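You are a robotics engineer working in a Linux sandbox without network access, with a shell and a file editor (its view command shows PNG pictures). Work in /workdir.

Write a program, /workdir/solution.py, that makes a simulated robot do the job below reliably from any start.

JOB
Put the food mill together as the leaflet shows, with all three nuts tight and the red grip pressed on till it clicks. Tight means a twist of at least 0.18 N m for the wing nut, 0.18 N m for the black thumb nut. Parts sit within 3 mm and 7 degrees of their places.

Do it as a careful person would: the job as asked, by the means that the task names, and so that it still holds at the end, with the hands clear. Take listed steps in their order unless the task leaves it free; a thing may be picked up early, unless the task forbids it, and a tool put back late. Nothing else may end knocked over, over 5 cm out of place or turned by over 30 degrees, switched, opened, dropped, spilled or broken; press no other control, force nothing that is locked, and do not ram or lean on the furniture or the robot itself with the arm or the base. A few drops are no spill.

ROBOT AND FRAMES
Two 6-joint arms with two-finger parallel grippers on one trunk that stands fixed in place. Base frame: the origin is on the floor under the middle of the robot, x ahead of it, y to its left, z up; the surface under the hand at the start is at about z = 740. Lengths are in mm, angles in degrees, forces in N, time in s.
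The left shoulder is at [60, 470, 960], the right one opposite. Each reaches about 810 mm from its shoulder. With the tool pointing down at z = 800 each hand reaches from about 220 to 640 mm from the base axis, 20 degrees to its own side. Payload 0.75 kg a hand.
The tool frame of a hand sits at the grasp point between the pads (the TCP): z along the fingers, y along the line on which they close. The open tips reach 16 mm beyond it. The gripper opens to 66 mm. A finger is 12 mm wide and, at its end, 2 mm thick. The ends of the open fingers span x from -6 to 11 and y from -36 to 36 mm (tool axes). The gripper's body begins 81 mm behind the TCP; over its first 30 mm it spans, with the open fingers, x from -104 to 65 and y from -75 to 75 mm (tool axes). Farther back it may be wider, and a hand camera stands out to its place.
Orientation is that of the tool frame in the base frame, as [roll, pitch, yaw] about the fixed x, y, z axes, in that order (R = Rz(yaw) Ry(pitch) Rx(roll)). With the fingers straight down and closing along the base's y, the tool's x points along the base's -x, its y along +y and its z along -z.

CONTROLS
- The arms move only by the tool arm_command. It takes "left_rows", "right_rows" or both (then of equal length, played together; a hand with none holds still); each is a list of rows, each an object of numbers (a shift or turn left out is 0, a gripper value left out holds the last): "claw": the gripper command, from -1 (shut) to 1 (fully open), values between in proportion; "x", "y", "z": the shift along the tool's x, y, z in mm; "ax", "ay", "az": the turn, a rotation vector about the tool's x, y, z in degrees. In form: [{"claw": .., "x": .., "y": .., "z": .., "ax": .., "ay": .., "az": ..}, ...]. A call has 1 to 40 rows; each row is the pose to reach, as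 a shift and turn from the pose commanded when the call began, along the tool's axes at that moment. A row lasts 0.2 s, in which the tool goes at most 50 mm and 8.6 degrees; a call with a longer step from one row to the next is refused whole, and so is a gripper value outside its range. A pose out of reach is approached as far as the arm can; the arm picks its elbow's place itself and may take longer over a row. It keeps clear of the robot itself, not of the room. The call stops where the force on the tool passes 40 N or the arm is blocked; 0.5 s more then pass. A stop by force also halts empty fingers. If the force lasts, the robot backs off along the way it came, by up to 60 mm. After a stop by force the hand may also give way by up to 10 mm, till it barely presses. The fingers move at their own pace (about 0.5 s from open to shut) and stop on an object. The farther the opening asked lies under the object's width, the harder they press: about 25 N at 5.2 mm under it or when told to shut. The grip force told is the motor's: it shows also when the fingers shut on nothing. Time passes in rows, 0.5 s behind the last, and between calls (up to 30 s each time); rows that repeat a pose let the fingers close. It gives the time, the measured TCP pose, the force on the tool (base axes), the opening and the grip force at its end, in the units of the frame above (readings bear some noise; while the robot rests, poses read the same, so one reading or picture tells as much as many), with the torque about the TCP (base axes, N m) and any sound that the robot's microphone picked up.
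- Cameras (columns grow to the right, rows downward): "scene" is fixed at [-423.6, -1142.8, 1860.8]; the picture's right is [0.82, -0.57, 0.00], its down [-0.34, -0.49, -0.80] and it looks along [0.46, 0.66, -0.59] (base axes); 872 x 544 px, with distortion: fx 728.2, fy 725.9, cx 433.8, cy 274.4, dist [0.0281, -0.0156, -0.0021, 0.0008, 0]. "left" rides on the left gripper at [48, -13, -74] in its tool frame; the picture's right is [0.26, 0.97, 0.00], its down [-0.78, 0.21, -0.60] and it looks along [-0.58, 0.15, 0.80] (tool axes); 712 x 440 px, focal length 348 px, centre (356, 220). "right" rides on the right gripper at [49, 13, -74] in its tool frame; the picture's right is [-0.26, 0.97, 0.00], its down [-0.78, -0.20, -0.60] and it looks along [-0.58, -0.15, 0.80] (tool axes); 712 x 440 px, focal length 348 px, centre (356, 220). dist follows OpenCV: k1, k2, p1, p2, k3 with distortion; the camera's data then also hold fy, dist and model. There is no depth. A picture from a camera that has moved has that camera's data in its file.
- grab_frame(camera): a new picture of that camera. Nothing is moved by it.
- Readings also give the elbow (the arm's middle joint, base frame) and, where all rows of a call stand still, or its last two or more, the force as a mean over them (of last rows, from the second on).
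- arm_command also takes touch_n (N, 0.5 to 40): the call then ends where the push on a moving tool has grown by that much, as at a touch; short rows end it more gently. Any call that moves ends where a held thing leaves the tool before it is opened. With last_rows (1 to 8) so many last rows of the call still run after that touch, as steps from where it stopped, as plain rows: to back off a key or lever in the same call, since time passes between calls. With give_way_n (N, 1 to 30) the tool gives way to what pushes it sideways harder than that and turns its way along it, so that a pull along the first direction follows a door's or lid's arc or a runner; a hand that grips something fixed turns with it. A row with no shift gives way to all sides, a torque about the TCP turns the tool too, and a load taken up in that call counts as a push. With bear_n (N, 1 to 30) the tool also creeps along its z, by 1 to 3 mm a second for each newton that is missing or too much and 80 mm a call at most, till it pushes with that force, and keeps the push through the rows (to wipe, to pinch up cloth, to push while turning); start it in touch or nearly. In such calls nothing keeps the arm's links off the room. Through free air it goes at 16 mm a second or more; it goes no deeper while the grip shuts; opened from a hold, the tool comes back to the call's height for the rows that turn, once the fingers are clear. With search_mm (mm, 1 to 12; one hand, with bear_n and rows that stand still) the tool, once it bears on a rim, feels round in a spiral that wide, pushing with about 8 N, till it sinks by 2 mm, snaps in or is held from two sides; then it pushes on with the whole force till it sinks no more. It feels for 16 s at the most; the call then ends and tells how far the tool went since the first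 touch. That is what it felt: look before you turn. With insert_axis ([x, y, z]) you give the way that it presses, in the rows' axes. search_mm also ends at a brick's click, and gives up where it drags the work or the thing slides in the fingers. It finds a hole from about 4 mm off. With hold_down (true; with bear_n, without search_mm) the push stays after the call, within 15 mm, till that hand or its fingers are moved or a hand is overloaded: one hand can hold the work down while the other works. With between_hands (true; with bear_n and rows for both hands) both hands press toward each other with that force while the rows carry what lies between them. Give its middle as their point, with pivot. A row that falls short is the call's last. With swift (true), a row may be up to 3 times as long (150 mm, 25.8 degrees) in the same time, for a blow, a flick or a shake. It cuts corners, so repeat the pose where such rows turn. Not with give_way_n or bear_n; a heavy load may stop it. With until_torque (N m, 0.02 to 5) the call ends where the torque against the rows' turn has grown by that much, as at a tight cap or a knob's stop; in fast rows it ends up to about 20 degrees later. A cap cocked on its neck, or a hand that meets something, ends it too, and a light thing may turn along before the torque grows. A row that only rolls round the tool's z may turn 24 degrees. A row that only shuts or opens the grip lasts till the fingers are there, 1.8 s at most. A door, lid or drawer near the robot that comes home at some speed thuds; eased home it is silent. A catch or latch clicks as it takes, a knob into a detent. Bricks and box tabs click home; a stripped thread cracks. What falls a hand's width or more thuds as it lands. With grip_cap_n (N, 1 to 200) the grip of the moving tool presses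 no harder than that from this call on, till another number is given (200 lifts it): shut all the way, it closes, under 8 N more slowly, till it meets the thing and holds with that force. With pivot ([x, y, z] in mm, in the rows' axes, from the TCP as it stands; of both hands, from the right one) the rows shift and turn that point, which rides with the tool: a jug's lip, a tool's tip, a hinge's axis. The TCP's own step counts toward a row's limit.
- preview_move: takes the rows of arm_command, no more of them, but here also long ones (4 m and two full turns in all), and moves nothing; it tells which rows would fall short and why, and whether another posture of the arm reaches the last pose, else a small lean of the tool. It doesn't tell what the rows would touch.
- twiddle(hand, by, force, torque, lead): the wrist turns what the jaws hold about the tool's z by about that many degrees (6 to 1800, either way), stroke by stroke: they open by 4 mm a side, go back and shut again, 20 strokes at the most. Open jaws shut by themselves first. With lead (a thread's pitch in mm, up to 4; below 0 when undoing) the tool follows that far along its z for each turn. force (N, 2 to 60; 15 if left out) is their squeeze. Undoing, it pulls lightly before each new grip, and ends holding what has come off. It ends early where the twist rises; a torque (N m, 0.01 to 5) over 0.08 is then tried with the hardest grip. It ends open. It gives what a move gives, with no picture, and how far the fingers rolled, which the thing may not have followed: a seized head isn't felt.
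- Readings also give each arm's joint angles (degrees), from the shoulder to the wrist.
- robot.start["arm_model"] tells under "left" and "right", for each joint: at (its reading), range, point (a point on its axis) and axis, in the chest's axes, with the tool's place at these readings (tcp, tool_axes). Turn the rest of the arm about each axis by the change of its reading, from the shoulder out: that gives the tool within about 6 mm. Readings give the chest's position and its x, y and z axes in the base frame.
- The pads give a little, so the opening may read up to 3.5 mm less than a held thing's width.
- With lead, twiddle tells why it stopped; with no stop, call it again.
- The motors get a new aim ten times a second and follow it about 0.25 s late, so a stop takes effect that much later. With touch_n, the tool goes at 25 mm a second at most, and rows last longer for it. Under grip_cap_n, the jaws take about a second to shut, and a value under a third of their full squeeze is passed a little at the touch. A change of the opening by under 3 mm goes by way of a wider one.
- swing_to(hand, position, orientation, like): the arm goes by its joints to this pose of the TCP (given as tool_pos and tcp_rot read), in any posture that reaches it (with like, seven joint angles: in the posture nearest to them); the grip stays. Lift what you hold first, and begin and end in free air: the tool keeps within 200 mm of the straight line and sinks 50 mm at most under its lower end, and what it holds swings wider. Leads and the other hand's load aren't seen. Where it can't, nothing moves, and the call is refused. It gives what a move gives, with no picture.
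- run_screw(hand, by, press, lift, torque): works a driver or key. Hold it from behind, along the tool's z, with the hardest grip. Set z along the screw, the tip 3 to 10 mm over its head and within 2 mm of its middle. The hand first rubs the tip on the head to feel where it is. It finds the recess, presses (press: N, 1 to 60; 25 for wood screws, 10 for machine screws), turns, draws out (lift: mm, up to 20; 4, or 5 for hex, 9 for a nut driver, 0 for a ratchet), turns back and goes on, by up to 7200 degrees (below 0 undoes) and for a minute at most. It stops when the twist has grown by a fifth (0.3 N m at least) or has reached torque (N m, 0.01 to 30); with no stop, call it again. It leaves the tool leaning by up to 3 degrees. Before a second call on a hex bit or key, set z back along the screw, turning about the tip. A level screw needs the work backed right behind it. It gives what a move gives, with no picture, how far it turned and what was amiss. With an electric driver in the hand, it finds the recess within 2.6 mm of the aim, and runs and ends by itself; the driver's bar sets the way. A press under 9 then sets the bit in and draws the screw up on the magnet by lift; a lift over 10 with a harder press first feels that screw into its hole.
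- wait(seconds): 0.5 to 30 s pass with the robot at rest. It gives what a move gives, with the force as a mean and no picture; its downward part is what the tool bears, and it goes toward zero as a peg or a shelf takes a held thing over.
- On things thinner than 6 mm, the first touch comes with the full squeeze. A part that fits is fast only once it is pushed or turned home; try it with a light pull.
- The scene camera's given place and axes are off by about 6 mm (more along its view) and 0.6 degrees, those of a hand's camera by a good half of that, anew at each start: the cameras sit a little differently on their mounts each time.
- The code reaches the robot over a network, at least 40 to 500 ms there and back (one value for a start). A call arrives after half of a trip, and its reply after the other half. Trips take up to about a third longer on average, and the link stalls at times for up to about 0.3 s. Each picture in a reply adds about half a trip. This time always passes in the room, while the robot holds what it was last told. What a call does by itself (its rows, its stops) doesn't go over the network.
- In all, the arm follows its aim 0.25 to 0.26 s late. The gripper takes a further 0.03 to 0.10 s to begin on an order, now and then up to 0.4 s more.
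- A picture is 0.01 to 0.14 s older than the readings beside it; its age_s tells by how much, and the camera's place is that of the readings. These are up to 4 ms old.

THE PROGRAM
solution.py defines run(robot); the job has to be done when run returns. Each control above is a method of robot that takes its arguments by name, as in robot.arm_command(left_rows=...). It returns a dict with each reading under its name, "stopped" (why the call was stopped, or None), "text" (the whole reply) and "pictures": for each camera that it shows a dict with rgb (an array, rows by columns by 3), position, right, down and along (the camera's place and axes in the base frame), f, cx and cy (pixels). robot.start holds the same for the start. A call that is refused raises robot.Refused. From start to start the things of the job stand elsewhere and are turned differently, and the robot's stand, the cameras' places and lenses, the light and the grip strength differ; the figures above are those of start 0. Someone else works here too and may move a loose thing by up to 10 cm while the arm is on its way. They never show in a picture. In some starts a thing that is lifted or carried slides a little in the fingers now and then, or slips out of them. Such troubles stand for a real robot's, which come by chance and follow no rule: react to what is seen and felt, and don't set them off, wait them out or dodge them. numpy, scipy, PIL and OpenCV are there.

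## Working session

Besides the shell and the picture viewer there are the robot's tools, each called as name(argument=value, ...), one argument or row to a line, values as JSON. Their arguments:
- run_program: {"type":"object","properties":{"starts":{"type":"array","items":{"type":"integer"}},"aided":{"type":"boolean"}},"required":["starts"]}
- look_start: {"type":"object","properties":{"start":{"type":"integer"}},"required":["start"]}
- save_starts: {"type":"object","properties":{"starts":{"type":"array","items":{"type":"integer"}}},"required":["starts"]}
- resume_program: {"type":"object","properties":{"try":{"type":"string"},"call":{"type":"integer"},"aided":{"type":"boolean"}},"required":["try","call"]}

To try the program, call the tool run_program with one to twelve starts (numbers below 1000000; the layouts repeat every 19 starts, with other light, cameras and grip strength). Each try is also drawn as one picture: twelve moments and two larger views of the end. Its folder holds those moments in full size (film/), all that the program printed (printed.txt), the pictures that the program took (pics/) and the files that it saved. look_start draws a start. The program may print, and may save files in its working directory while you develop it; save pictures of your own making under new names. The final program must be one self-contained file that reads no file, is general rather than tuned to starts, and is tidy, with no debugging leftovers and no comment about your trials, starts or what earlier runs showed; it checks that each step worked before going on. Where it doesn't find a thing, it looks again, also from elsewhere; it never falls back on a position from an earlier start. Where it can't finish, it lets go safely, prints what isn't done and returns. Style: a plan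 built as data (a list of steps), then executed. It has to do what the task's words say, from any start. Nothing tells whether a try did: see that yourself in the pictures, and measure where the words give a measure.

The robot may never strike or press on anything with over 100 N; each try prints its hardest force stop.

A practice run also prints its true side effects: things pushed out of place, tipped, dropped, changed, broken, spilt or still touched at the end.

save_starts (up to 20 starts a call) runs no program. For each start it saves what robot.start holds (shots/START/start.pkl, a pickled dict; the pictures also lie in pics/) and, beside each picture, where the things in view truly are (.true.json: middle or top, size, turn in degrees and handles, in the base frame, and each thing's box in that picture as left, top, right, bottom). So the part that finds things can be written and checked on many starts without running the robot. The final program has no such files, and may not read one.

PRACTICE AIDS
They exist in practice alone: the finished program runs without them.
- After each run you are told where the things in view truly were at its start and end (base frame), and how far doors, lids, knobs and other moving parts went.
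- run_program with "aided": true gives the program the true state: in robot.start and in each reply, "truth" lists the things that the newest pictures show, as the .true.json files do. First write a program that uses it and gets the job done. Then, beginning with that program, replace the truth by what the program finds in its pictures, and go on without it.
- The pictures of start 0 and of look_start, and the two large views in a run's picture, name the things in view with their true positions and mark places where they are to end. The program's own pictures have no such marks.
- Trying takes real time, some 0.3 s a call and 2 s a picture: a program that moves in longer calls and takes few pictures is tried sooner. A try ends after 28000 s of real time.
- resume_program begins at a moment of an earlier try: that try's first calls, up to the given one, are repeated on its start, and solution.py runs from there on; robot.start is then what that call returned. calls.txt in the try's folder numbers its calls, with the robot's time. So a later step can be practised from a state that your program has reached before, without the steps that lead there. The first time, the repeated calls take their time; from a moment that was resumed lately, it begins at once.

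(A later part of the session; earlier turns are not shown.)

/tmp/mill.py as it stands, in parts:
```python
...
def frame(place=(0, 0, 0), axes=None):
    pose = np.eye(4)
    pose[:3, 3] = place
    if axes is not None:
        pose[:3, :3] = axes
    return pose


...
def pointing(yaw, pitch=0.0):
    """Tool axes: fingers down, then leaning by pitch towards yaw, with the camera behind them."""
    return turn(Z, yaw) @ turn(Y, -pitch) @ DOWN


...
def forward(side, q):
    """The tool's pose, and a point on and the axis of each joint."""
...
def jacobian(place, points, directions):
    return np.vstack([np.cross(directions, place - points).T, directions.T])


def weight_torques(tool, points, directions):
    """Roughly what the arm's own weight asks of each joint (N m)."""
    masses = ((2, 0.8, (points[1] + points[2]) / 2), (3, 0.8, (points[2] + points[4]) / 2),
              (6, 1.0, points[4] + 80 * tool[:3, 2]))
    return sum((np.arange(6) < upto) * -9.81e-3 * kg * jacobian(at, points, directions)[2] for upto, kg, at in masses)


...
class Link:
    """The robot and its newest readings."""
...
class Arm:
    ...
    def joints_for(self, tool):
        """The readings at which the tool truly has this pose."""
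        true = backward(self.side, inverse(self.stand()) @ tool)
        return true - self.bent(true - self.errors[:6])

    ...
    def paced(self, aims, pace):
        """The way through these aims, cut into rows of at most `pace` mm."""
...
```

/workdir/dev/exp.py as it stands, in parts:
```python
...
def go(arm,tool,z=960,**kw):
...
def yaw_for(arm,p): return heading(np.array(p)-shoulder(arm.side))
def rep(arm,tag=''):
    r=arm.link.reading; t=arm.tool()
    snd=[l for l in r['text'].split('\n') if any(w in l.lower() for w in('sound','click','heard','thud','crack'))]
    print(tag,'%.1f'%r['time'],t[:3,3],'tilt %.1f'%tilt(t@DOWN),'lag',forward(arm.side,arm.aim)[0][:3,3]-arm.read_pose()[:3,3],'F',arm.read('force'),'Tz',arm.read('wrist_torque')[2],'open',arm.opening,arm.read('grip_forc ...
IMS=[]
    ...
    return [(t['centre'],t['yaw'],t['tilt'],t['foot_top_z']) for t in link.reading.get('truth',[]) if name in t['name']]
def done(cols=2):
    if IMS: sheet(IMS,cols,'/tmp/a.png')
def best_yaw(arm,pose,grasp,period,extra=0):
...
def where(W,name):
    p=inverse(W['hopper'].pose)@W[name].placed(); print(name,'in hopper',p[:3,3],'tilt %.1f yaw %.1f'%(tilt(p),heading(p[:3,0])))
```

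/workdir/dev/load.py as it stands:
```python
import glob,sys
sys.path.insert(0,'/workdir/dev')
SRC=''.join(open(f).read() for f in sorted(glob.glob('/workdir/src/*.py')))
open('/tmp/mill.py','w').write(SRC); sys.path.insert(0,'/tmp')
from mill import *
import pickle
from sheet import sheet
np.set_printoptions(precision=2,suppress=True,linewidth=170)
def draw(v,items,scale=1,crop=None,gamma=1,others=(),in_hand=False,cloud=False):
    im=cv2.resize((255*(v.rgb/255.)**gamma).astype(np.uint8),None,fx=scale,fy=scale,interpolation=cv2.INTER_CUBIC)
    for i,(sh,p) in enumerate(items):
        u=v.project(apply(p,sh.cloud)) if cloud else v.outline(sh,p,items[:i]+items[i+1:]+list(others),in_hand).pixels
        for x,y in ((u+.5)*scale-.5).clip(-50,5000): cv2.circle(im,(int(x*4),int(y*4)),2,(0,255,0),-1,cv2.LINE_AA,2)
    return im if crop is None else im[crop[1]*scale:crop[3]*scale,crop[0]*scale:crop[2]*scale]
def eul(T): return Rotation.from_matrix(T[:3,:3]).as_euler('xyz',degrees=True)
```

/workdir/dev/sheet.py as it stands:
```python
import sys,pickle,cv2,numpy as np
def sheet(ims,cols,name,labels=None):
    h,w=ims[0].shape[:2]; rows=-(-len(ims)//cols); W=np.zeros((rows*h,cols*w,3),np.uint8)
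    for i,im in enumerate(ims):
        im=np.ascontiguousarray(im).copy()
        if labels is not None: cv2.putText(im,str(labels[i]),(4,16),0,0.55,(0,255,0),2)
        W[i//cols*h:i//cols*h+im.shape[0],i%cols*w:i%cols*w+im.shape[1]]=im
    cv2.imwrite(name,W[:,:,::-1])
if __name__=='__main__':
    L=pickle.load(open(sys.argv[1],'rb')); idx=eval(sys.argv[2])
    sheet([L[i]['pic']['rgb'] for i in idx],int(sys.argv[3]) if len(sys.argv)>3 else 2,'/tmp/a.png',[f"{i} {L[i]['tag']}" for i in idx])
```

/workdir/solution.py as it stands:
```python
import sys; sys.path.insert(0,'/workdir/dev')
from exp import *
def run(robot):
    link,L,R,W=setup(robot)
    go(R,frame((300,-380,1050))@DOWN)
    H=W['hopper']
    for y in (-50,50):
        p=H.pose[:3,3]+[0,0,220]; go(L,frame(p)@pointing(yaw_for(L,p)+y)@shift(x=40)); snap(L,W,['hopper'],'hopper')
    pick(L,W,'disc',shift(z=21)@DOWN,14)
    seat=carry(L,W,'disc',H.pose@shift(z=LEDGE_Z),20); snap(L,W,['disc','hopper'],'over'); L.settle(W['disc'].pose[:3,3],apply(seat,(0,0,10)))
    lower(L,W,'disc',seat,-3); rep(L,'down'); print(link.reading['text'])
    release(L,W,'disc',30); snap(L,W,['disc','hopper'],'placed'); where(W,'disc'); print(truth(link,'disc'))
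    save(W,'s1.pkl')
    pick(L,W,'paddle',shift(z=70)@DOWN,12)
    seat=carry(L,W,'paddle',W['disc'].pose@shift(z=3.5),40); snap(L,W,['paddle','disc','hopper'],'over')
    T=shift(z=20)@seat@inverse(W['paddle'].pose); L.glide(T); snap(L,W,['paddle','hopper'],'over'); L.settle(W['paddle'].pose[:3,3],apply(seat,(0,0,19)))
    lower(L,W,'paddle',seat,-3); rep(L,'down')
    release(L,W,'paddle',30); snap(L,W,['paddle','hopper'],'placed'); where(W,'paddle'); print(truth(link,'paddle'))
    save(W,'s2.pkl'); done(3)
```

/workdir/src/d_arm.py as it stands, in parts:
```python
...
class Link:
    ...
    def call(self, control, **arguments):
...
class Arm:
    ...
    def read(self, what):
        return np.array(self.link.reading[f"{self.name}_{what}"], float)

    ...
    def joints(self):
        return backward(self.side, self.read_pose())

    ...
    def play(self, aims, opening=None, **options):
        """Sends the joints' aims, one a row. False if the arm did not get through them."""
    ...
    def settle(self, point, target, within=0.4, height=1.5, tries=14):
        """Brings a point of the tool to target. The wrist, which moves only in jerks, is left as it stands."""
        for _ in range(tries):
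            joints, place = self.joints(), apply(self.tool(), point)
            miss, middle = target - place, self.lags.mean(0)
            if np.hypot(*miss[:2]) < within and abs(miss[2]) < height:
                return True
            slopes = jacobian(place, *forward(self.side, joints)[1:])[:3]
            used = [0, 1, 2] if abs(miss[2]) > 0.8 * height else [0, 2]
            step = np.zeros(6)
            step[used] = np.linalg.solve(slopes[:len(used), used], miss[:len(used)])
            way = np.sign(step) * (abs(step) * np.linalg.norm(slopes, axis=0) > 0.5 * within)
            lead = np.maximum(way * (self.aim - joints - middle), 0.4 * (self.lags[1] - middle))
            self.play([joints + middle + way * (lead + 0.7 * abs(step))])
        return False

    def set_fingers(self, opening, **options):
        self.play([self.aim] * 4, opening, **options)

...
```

View /tmp/a.png

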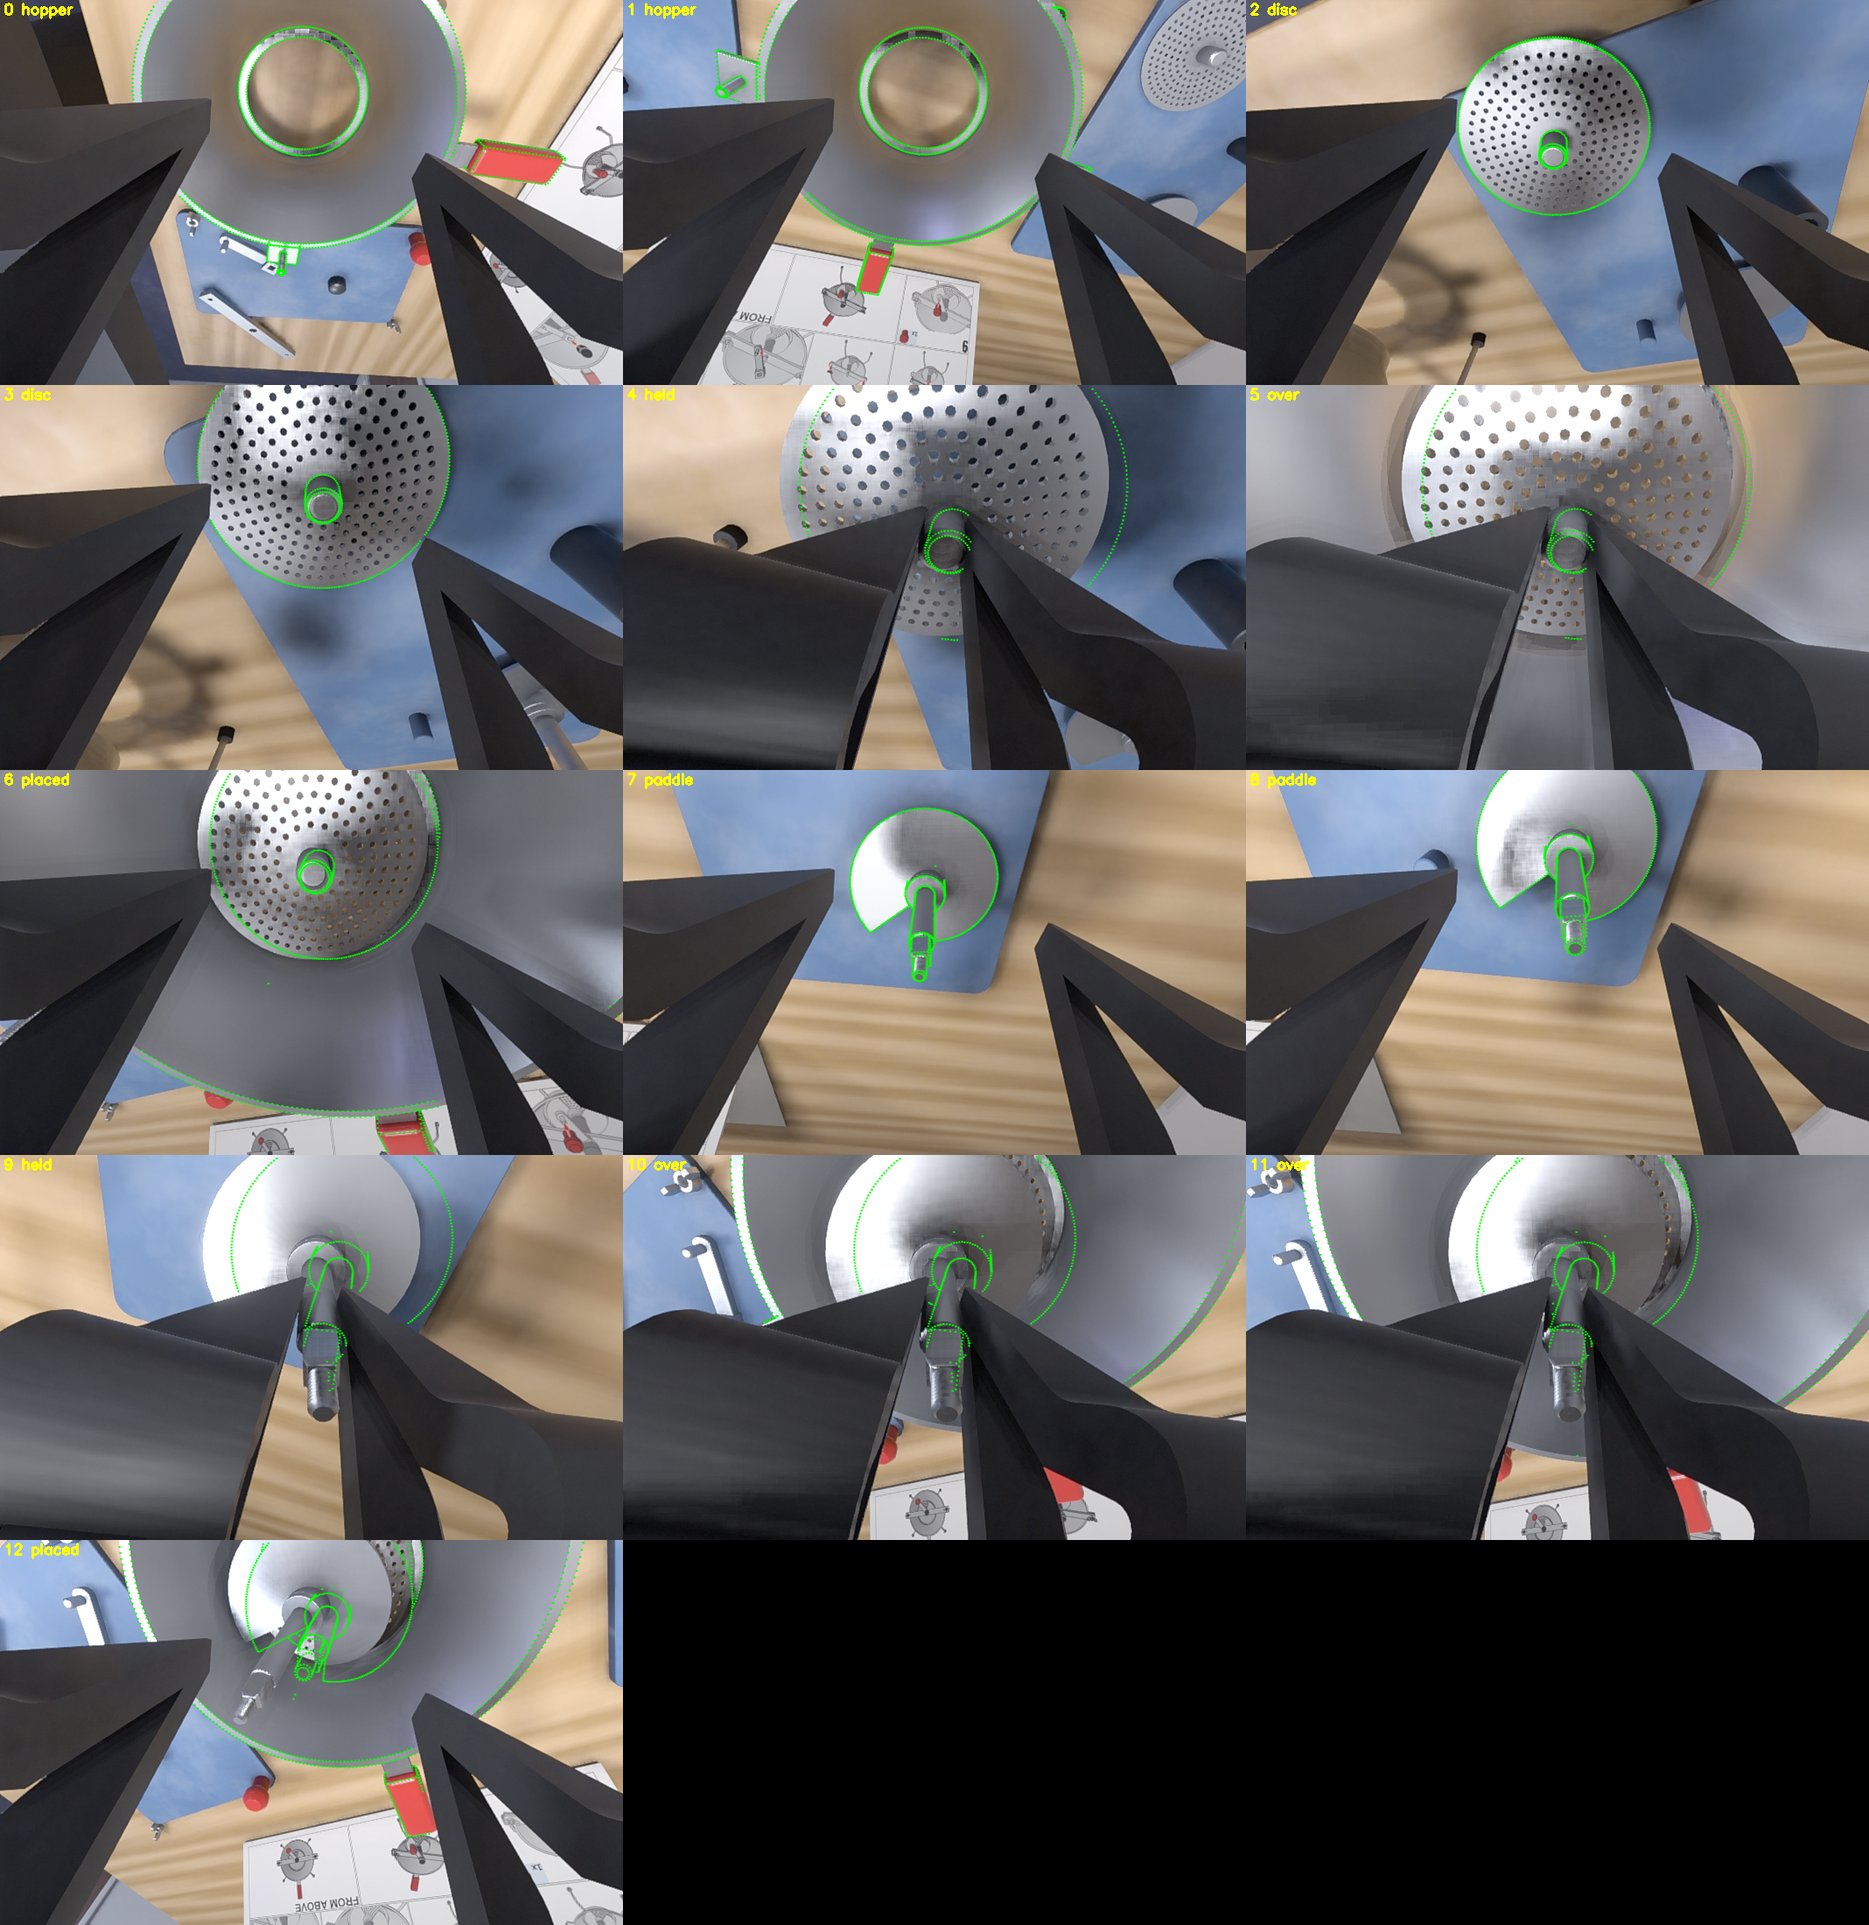

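```bash
cd /workdir && python3 - <<'E'
s=open('src/d_arm.py').read()
s=s.replace('''            self.play([joints + middle + way * (lead + 0.7 * abs(step))])
''','''            self.play([np.where(way, joints + middle + way * (lead + 0.7 * abs(step)), self.aim)])
''')
s=s.replace('''    def set_fingers(''','''    def anchor(self):
        """Makes the commanded pose a known one. The hand has to be in free air."""
        self.aim = self.joints()
        self.link.call("swing_to", hand=self.name, position=self.read("tool_pos").tolist(),
                       orientation=self.read("tcp_rot").tolist(), like=self.read("joint angles").tolist())

    def set_fingers(''')
open('src/d_arm.py','w').write(s)
s=open('dev/exp.py').read()
s=s.replace("        cnt={}\n","        cnt={}\n        for a in arms.values(): a.anchor(); rep(a,'anchor')\n")
s=s.replace("if IMS: sheet(IMS,cols,'/tmp/a.png')","if IMS: sheet([cv2.resize(i,None,fx=f,fy=f,interpolation=cv2.INTER_AREA) for i in (IMS if pick is None else [IMS[k] for k in pick])],cols,'/tmp/a.png')").replace("def done(cols=2):","def done(cols=3,f=.7,pick=None):")
open('dev/exp.py','w').write(s)
s=open('solution.py').read()
s=s.replace("; print(link.reading['text'])","").replace("done(3)","done(3,pick=(4,5,6,9,11,12)); print(np.degrees(L.lags))")
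open('solution.py','w').write(s)
E
```

```text
(no output)
```

run_program(
  starts=[0],
  aided=true,
)

```text
start 0: the program ran to its end; ended at 136 s after 93 calls; force stops 0; side effects: none; picture: runs/010_start0/film.png
truly, at the start (base frame, mm): food mill hopper middle [420.0, 100.0, 806.0], turned -93.0 degrees; sieve disc middle [290.0, 323.0, 758.0], turned 27.0 degrees; mill paddle middle [465.0, 413.0, 800.0], turned 11.0 degrees; spacer sleeve middle [352.0, 427.0, 770.0], turned 28.0 degrees; bridge bar middle [334.0, -300.0, 751.0], turned -55.0 degrees; mill crank middle [332.0, -114.0, 761.0], turned 148.0 degrees; wing nut middle [564.0, -270.0, 749.0], turned 145.0 degrees; wing nut middle [265.0, -67.0, 757.0], turned 90.0 degrees; black thumb nut middle [452.0, -165.0, 757.0], turned 29.0 degrees; red crank grip middle [537.0, -69.0, 768.0], turned 115.0 degrees; blue drying board middle [398.0, -163.0, 744.0], turned -89.0 degrees; blue drying board middle [406.0, 370.0, 753.0], turned -90.0 degrees; mill leaflet middle [732.0, 44.0, 873.0], turned -91.0 degrees
truly, at the end (base frame, mm): food mill hopper middle [420.0, 100.0, 806.0], turned -93.0 degrees; sieve disc middle [287.0, 325.0, 758.0], turned 27.0 degrees; mill paddle middle [378.0, 138.0, 812.0], turned -6.0 degrees; spacer sleeve middle [352.0, 427.0, 770.0], turned 28.0 degrees; bridge bar middle [334.0, -300.0, 751.0], turned -55.0 degrees; mill crank middle [332.0, -114.0, 761.0], turned 148.0 degrees; wing nut middle [564.0, -270.0, 749.0], turned 145.0 degrees; wing nut middle [265.0, -67.0, 757.0], turned 90.0 degrees; black thumb nut middle [452.0, -165.0, 757.0], turned 29.0 degrees; red crank grip middle [537.0, -69.0, 768.0], turned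 115.0 degrees; blue drying board middle [398.0, -163.0, 744.0], turned -89.0 degrees; blue drying board middle [406.0, 370.0, 753.0], turned -90.0 degrees; mill leaflet middle [732.0, 44.0, 873.0], turned -91.0 degrees
39] lag [ 0.55 -1.25 -0.88] [-4.1  3.6  3.9] []
    [ 2.19 -1.61  0.62] lag [ 0.25 -1.05 -1.08] [-3.7  3.7  2.8] []
    [ 2.07 -1.82 -3.48] lag [ 0.25 -0.85  0.02] [-4.5  4.8  2.7] []
down 61.7 [383.13 101.07 801.88] tilt 1.0 lag [ 0.25 -0.85  0.02] F [-4.5  4.8  2.7] Tz -0.01 open 0.0 19.9 None []
placed {'disc': 0.28, 'hopper': 0.83}
disc in hopper [ 2.66 -0.52 41.55] tilt 0.8 yaw 15.0
[([287.0, 325.0, 758.0], 27.0, 0, [749.0, 768.0])]
saved s1.pkl t 68.2
paddle {'paddle': 0.81}
paddle {'paddle': 0.77}
settle True
shut 89.0 [465.01 413.67 819.12] tilt 0.5 lag [2.99 1.57 0.17] F [-3.4  0.2  3.1] Tz -0.03 open 10.9 25.1 None []
lifted 91.0 [463.03 414.03 857.53] tilt 0.6 lag [ 6.94  0.8  13.29] F [ 0.3 -0.3 -8.4] Tz -0.01 open 10.9 25.0 None []
held {'paddle': 0.73}
in hand moved [-0.65 -0.1   0.47] [0.33 0.07 0.53] rel [-1.    0.07 70.42] [  0.02  -0.16 -19.12]
over {'paddle': 0.71, 'disc': 0.0, 'hopper': 0.89}
over {'paddle': 0.7, 'hopper': 0.88}
    [ 2.13 -0.39 20.14] lag [ 1.69 -3.24 13.55] [ 5.4 -4.8 -4.1] []
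    [ 4.04 -1.09 20.5 ] lag [ 0.69 -2.24 10.35] [ 5.  -3.8 -2.7] []
    [ 5.51 -1.71 20.  ] lag [-0.11 -1.34  7.95] [ 6.9 -6.2  0.6] []
    [ 5.43 -2.15 18.46] lag [ 0.29 -1.24  6.55] [ 6.6 -6.  -0.7] []
    [ 6.37 -2.35 17.73] lag [-0.31 -0.84  4.35] [ 5.8 -5.7  0.9] []
    [ 7.39 -2.74 17.53] lag [-0.81 -0.34  1.65] [ 3.7 -3.1  2.2] []
    [ 7.66 -2.75 15.99] lag [-0.91 -0.44  0.25] [ 2.  -2.2  1.9] []
    [ 6.75 -2.59 13.48] lag [-0.21 -1.04 -0.25] [ 0.4 -1.   2.7] []
    [ 7.34 -3.01 11.85] lag [-0.41 -0.64 -1.55] [ 0.3 -1.3  3.8] []
    [ 7.21 -3.22 10.95] lag [-0.21 -0.54 -3.65] [-0.3  0.5  6.4] []
    [ 5.97 -4.62  9.14] lag [ 1.49  0.06 -4.85] [-1.3  1.3  9.5] []
    [ 5.31 -6.19  7.5 ] lag [ 2.69  1.16 -6.25] [-3.5  2.2 11.5] []
    [ 3.89 -7.65  5.65] lag [ 4.49  1.66 -7.45] [-3.5  2.5 12.9] []
    [  2.21 -12.02   2.61] lag [ 7.79  4.36 -7.45] [-4.6  0.4 11.7] []
    [  1.59 -13.92   0.73] lag [ 8.99  5.76 -8.65] [-6.7  4.7 14.2] []
    [  2.05 -14.07  -1.93] lag [ 8.69  5.96 -8.95] [-5.   3.  14.1] []
    [  2.95 -13.4   -4.37] lag [ 7.69  5.56 -9.45] [-4.6  2.  15.7] []
down 128.9 [378.05  90.92 851.77] tilt 1.8 lag [ 7.69  5.56 -9.45] F [-4.6  2.  15.7] Tz -0.05 open 11.1 25.0 None []
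placed {'paddle': 0.05, 'hopper': 0.85}
paddle in hopper [ -0.23 -13.7   40.37] tilt 1.8 yaw -26.5
[([378.0, 138.0, 812.0], -6.0, 60, [735.0, 889.0])]
saved s2.pkl t 135.4
[[-0.18 -1.34 -0.83 -0.2  -0.12  0.01]
 [ 0.    0.16  0.16  0.17  0.34  0.33]]
```

```bash
cd /workdir && head -22 runs/010_start0/printed.txt
```

```text
anchor 0.9 [ 338.14   83.71 1019.9 ] tilt 6.9 lag [0.  0.4 2.6] F [0.5 0.3 1.8] Tz 0.02 open 65.9 0.0 None []
anchor 1.9 [ 268.27 -106.89 1069.46] tilt 1.5 lag [-0.1 -0.5  2.1] F [0.1 1.8 3. ] Tz -0.02 open 65.9 0.0 None []
hopper {'hopper': 0.79}
hopper {'hopper': 0.75}
disc {'disc': 0.77}
disc {'disc': 0.75}
settle True
shut 41.8 [289.96 323.69 769.54] tilt 0.3 lag [0.4  0.12 1.17] F [-0.4 -0.6  2.4] Tz 0.03 open 12.8 25.2 None []
lifted 44.2 [288.02 325.57 807.76] tilt 0.9 lag [ 0. -0.  0.] F [-1.8  1.1  0. ] Tz -0.03 open 0.0 19.7 stopped in row 6 (left hand): the held thing left the tool; the commanded pose is now the measured one []
held {'disc': 0.04}
in hand moved [-0.16  0.57  0.15] [-0.48 -0.04 -0.28] rel [-0.51  0.36 20.44] [ -0.01  -0.68 -60.1 ]
over {'disc': 0.01, 'hopper': 0.0}
    [ 1.49 -0.68  9.3 ] lag [ 1.25 -1.75 -0.78] [-4.   3.7  3.3] []
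    [ 1.81 -1.28  5.79] lag [ 0.75 -1.25 -0.28] [-4.   4.7  3. ] []
    [ 1.96 -1.33  3.39] lag [ 0.55 -1.25 -0.88] [-4.1  3.6  3.9] []
    [ 2.19 -1.61  0.62] lag [ 0.25 -1.05 -1.08] [-3.7  3.7  2.8] []
    [ 2.07 -1.82 -3.48] lag [ 0.25 -0.85  0.02] [-4.5  4.8  2.7] []
down 61.7 [383.13 101.07 801.88] tilt 1.0 lag [ 0.25 -0.85  0.02] F [-4.5  4.8  2.7] Tz -0.01 open 0.0 19.9 None []
placed {'disc': 0.28, 'hopper': 0.83}
disc in hopper [ 2.66 -0.52 41.55] tilt 0.8 yaw 15.0
[([287.0, 325.0, 758.0], 27.0, 0, [749.0, 768.0])]
saved s1.pkl t 68.2
```

View /tmp/a.png

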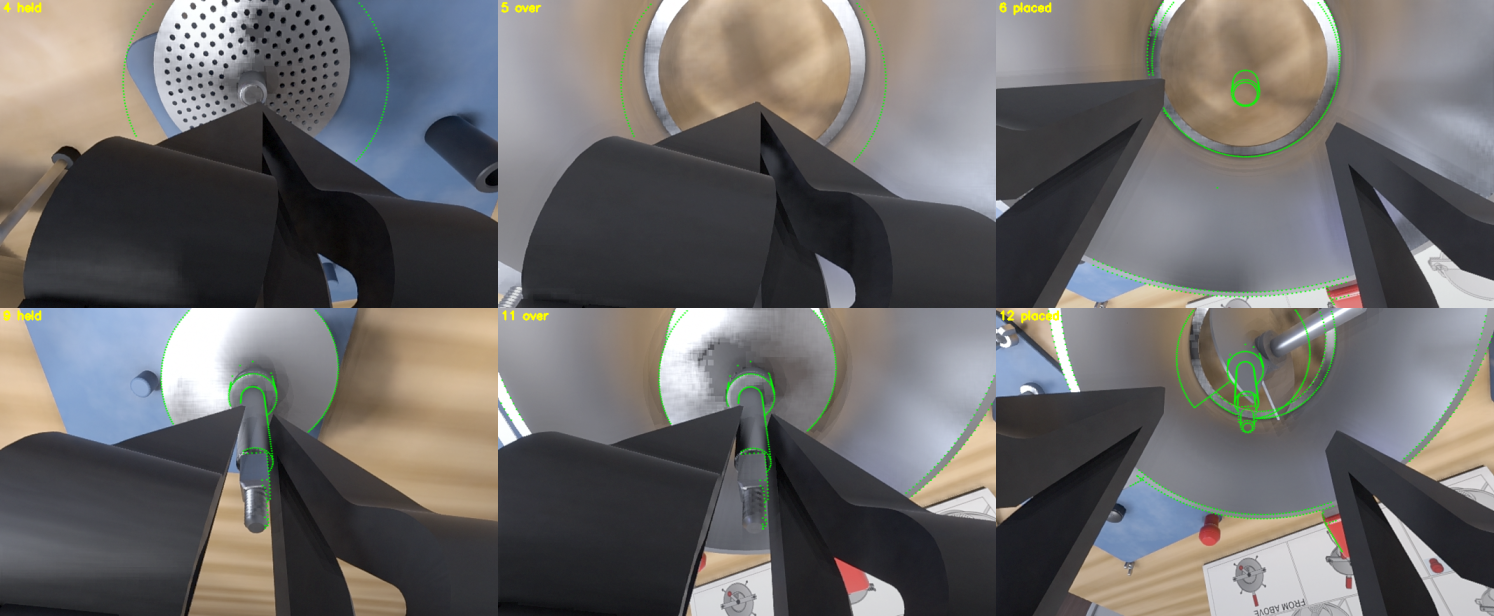

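```bash
cd /workdir && cat > solution.py <<'E'
import sys; sys.path.insert(0,'/workdir/dev')
from exp import *
def run(robot):
    link=Link(robot); L,R=(Arm(link,h) for h in SIDES); L.anchor(); R.anchor()
    rng=np.random.default_rng(0); S=[]
    go(R,frame((300,-380,1050))@DOWN)
    for A,sg in ((L,1),(R,-1)):
      for k in range(8):
        p=np.array([rng.uniform(280,480),sg*rng.uniform(100,450),rng.uniform(930,1000)])
        T=frame(p)@pointing(yaw_for(A,p)+rng.uniform(-90,90),rng.uniform(-15,15)); go(A,T,z=0); q=A.joints_for(T)
        for i in range(8):
            a0=A.joints(); A.play(A.paced([q+np.radians(rng.normal(0,1,6))],8))
            S.append((sg,A.aim.copy(),A.joints(),A.read('force'),A.read('wrist_torque'),a0))
      go(A,frame((300,sg*380,1050))@DOWN)
    pickle.dump(S,open('S.pkl','wb'))
E
```

```text
(no output)
```

run_program(
  starts=[0,22],
  aided=true,
)

```text
start 0: the program ran to its end; ended at 252 s after 158 calls; force stops 0; side effects: none; picture: runs/011_start0/film.png
truly, at the start (base frame, mm): food mill hopper middle [420.0, 100.0, 806.0], turned -93.0 degrees; sieve disc middle [290.0, 323.0, 758.0], turned 27.0 degrees; mill paddle middle [465.0, 413.0, 800.0], turned 11.0 degrees; spacer sleeve middle [352.0, 427.0, 770.0], turned 28.0 degrees; bridge bar middle [334.0, -300.0, 751.0], turned -55.0 degrees; mill crank middle [332.0, -114.0, 761.0], turned 148.0 degrees; wing nut middle [564.0, -270.0, 749.0], turned 145.0 degrees; wing nut middle [265.0, -67.0, 757.0], turned 90.0 degrees; black thumb nut middle [452.0, -165.0, 757.0], turned 29.0 degrees; red crank grip middle [537.0, -69.0, 768.0], turned 115.0 degrees; blue drying board middle [398.0, -163.0, 744.0], turned -89.0 degrees;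 blue drying board middle [406.0, 370.0, 753.0], turned -90.0 degrees; mill leaflet middle [732.0, 44.0, 873.0], turned -91.0 degrees
truly, at the end (base frame, mm): food mill hopper middle [420.0, 100.0, 806.0], turned -93.0 degrees; sieve disc middle [290.0, 323.0, 758.0], turned 27.0 degrees; mill paddle middle [465.0, 413.0, 800.0], turned 11.0 degrees; spacer sleeve middle [352.0, 427.0, 770.0], turned 28.0 degrees; bridge bar middle [334.0, -300.0, 751.0], turned -55.0 degrees; mill crank middle [332.0, -114.0, 761.0], turned 148.0 degrees; wing nut middle [564.0, -270.0, 749.0], turned 145.0 degrees; black thumb nut middle [452.0, -165.0, 757.0], turned 29.0 degrees; red crank grip middle [537.0, -69.0, 768.0], turned 115.0 degrees; blue drying board middle [406.0, 370.0, 753.0], turned -90.0 degrees; blue drying board middle [398.0, -163.0, 744.0], turned -89.0 degrees

start 22: the program ran to its end; ended at 228 s after 158 calls; force stops 0; side effects: none; picture: runs/011_start22/film.png
truly, at the start (base frame, mm): food mill hopper middle [476.0, 100.0, 806.0], turned -90.0 degrees; sieve disc middle [365.0, 312.0, 758.0], turned 7.0 degrees; mill paddle middle [518.0, 458.0, 800.0], turned -94.0 degrees; spacer sleeve middle [648.0, 204.0, 761.0], turned -96.0 degrees; bridge bar middle [482.0, -302.0, 751.0], turned 79.0 degrees; mill crank middle [575.0, -73.0, 761.0], turned 26.0 degrees; wing nut middle [333.0, -315.0, 748.0], turned 160.0 degrees; wing nut middle [305.0, 67.0, 748.0], turned 1.0 degrees; black thumb nut middle [350.0, -128.0, 757.0], turned -81.0 degrees; blue drying board middle [440.0, -155.0, 744.0], turned -92.0 degrees; blue drying board middle [450.0, 374.0, 753.0], turned -85.0 degrees
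truly, at the end (base frame, mm): food mill hopper middle [476.0, 100.0, 806.0], turned -90.0 degrees; sieve disc middle [365.0, 312.0, 758.0], turned 7.0 degrees; mill paddle middle [518.0, 458.0, 800.0], turned -94.0 degrees; spacer sleeve middle [648.0, 204.0, 761.0], turned -96.0 degrees; bridge bar middle [482.0, -302.0, 751.0], turned 79.0 degrees; mill crank middle [575.0, -73.0, 761.0], turned 26.0 degrees; wing nut middle [333.0, -315.0, 748.0], turned 160.0 degrees; black thumb nut middle [350.0, -128.0, 757.0], turned -81.0 degrees; red crank grip middle [290.0, 136.0, 759.0], turned -180.0 degrees; blue drying board middle [450.0, 374.0, 753.0], turned -85.0 degrees; blue drying board middle [440.0, -155.0, 744.0], turned -92.0 degrees
```

```bash
cd /workdir && cat > dev/reg.py <<'E'
from load import *
im=np.full((700,1500,3),255,np.uint8)
for n,f in enumerate(sorted(glob.glob('runs/*/S.pkl'))[-2:]):
  S=pickle.load(open(f,'rb'))
  for sg in (1,-1):
    D=[]
    for s,aim,q,F,T,q0 in S:
        if s!=sg: continue
        t,p,d=forward(s,q); D.append((np.degrees(aim-q),jacobian(t[:3,3],p*1,d).T@np.r_[F/1000,T],weight_torques(t,p,d),np.degrees(q-q0)))
    lag,tau,g,dq=np.array(D).transpose(1,0,2)
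    for j in range(6):
        A=np.c_[lag[:,j],np.ones(len(lag)),g[:,j]]; c=np.linalg.lstsq(A,tau[:,j],rcond=1e-3)[0]
        up,dn=dq[:,j]>.5,dq[:,j]<-.5
        print(f[5:16],sg,j,c,'res deg %.3f'%(np.std(A@c-tau[:,j])/abs(c[0])),'lag up %.2f+-%.2f down %.2f+-%.2f'%(lag[up,j].mean(),lag[up,j].std(),lag[dn,j].mean(),lag[dn,j].std()),'tau %.2f %.2f'%(tau[up,j].mean(),tau[dn,j].mean()))
        for x,y in zip(lag[:,j],tau[:,j]): cv2.circle(im,(int(125+250*j+x*90),int(175+350*n-y*[150,50,70,150,150,500][j])),2,(0,0,255) if sg>0 else (255,0,0),-1)
cv2.imwrite('/tmp/a.png',im)
E
python3 dev/reg.py
```

```text
011_start0/ 1 0 [-0.27  0.02  0.  ] res deg 0.870 lag up 0.17+-0.11 down -0.09+-0.11 tau -0.07 0.14
011_start0/ 1 1 [-1.4  -0.37 -0.08] res deg 0.618 lag up -0.17+-0.12 down -1.41+-0.28 tau -0.36 0.90
011_start0/ 1 2 [-4.06 -4.05  0.57] res deg 0.251 lag up -0.08+-0.16 down -0.82+-0.09 tau -1.92 2.20
011_start0/ 1 3 [-0.33 -0.   -0.13] res deg 0.488 lag up 0.16+-0.13 down -0.21+-0.15 tau -0.08 0.08
011_start0/ 1 4 [-0.79 -0.23 -0.44] res deg 1.342 lag up 0.23+-0.16 down -0.22+-0.20 tau -0.32 0.07
011_start0/ 1 5 [-0.08  0.01  0.  ] res deg 0.479 lag up 0.22+-0.22 down -0.10+-0.17 tau -0.01 0.02
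011_start0/ -1 0 [-0.57 -0.03  0.  ] res deg 0.465 lag up 0.13+-0.12 down -0.20+-0.09 tau -0.20 0.10
011_start0/ -1 1 [-0.39  0.29 -0.07] res deg 2.103 lag up -0.16+-0.18 down -1.38+-0.45 tau -0.19 0.28
011_start0/ -1 2 [-4.75  9.53 -3.  ] res deg 0.268 lag up -0.08+-0.29 down -0.73+-0.18 tau -2.33 1.99
011_start0/ -1 3 [-0.23  0.03  0.05] res deg 0.690 lag up 0.20+-0.14 down -0.12+-0.13 tau -0.06 0.07
011_start0/ -1 4 [-0.8  -0.28  1.67] res deg 1.789 lag up 0.09+-0.22 down -0.27+-0.25 tau -0.16 0.22
011_start0/ -1 5 [-0.01  0.    0.  ] res deg 2.876 lag up 0.03+-0.20 down -0.13+-0.23 tau -0.01 0.02
011_start22 1 0 [-0.38 -0.02  0.  ] res deg 0.611 lag up 0.17+-0.11 down -0.11+-0.12 tau -0.12 0.06
011_start22 1 1 [-1.23 -0.29 -0.06] res deg 0.658 lag up -0.08+-0.18 down -1.24+-0.32 tau -0.81 0.75
011_start22 1 2 [-4.08 10.65 -3.24] res deg 0.265 lag up -0.17+-0.14 down -0.82+-0.18 tau -1.69 2.06
011_start22 1 3 [-0.42 -0.03 -0.13] res deg 0.334 lag up 0.20+-0.12 down -0.22+-0.10 tau -0.13 0.07
011_start22 1 4 [-0.96 -0.09  0.14] res deg 1.001 lag up 0.20+-0.22 down -0.29+-0.15 tau -0.07 0.20
011_start22 1 5 [-0.  0. -0.] res deg 22.005 lag up 0.22+-0.16 down -0.06+-0.20 tau 0.00 0.01
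011_start22 -1 0 [-0.57 -0.    0.  ] res deg 0.487 lag up 0.12+-0.12 down -0.06+-0.11 tau -0.14 0.06
011_start22 -1 1 [-0.49  0.3  -0.08] res deg 1.346 lag up -0.12+-0.16 down -1.35+-0.29 tau -0.11 0.41
011_start22 -1 2 [-4.58  2.52 -1.16] res deg 0.267 lag up -0.11+-0.12 down -0.75+-0.18 tau -2.09 1.65
011_start22 -1 3 [-0.21  0.01  0.13] res deg 0.617 lag up 0.24+-0.13 down -0.09+-0.16 tau -0.10 0.04
011_start22 -1 4 [-0.55 -0.2   1.02] res deg 2.357 lag up 0.19+-0.21 down -0.21+-0.17 tau -0.29 -0.00
011_start22 -1 5 [ 0.  0. -0.] res deg 42.447 lag up 0.13+-0.18 down -0.16+-0.21 tau -0.02 0.01
```

View /tmp/a.png

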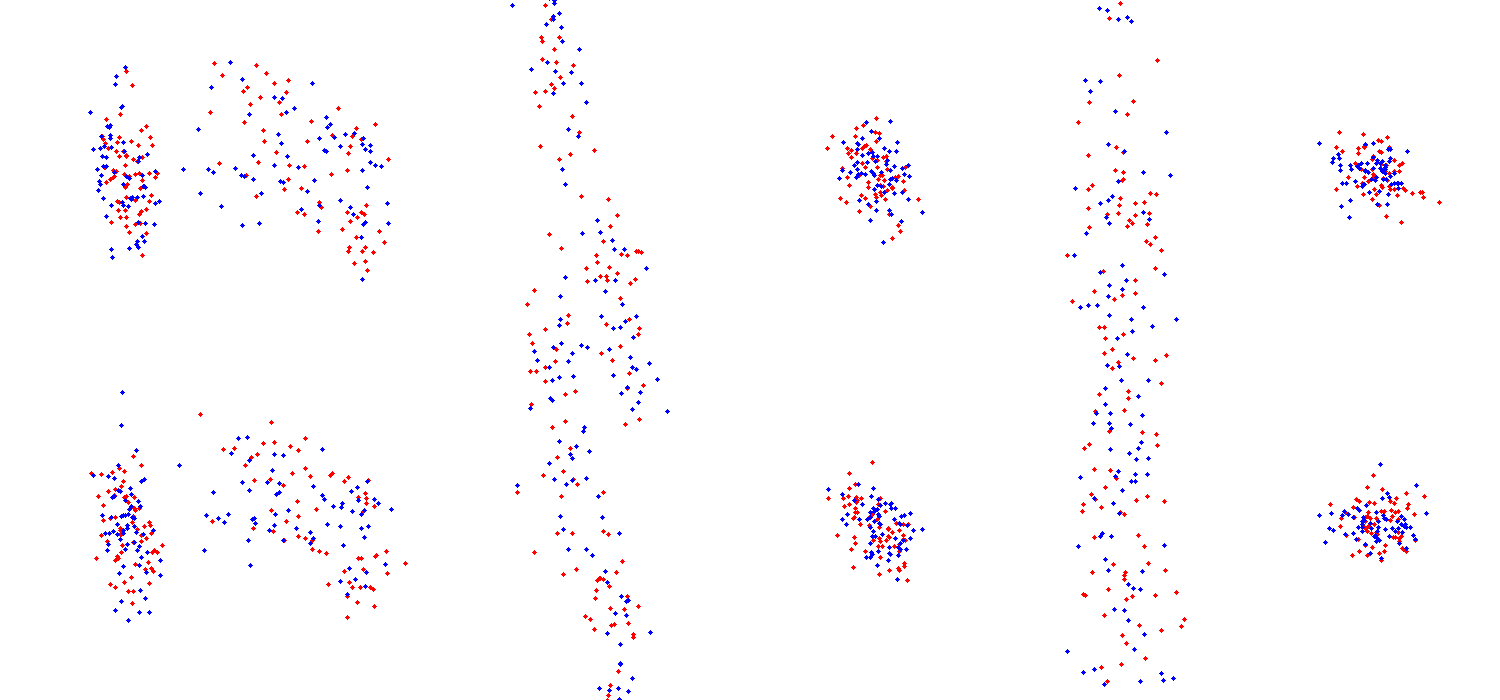

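```bash
cd /workdir && cat > dev/reg.py <<'E'
from load import *
D=[]
for n,f in enumerate(sorted(glob.glob('runs/011*/S.pkl'))):
    for s,aim,q,F,T,q0 in pickle.load(open(f,'rb')):
        t,p,d=forward(s,q); D.append((np.degrees(aim-q),weight_torques(t,p,d),np.degrees(q-q0),np.r_[F,T]))
lag,g,dq,F=np.array(D).transpose(1,0,2)
for j in range(6):
    for m in (dq[:,j]<-.5,dq[:,j]>.5):
        A=np.c_[np.ones(m.sum()),g[m,j]]; c=np.linalg.lstsq(A,lag[m,j],rcond=1e-3)[0]
        print(j,c,'g %.2f+-%.2f'%(g[m,j].mean(),g[m,j].std()),'res %.2f of %.2f'%(np.std(A@c-lag[m,j]),lag[m,j].std()),'mean %.2f'%lag[m,j].mean())
E
python3 dev/reg.py
```

```text
0 [-0.12  0.  ] g 0.00+-0.00 res 0.12 of 0.12 mean -0.12
0 [0.15 0.  ] g 0.00+-0.00 res 0.12 of 0.12 mean 0.15
1 [-0.25 -0.2 ] g 5.38+-1.56 res 0.13 of 0.34 mean -1.35
1 [ 0.16 -0.05] g 5.90+-1.76 res 0.14 of 0.17 mean -0.13
2 [ 0.3  -0.28] g 3.89+-0.07 res 0.17 of 0.17 mean -0.78
2 [ 3.34 -0.9 ] g 3.85+-0.07 res 0.18 of 0.19 mean -0.12
3 [-0.17 -0.51] g -0.01+-0.08 res 0.14 of 0.14 mean -0.16
3 [ 0.18 -0.41] g -0.04+-0.09 res 0.13 of 0.14 mean 0.20
4 [-0.26 -0.55] g -0.01+-0.08 res 0.19 of 0.20 mean -0.25
4 [ 0.18 -0.01] g -0.04+-0.07 res 0.21 of 0.21 mean 0.18
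5 [-0.11 -0.  ] g 0.00+-0.00 res 0.20 of 0.20 mean -0.11
5 [0.14 0.  ] g 0.00+-0.00 res 0.21 of 0.21 mean 0.14
```

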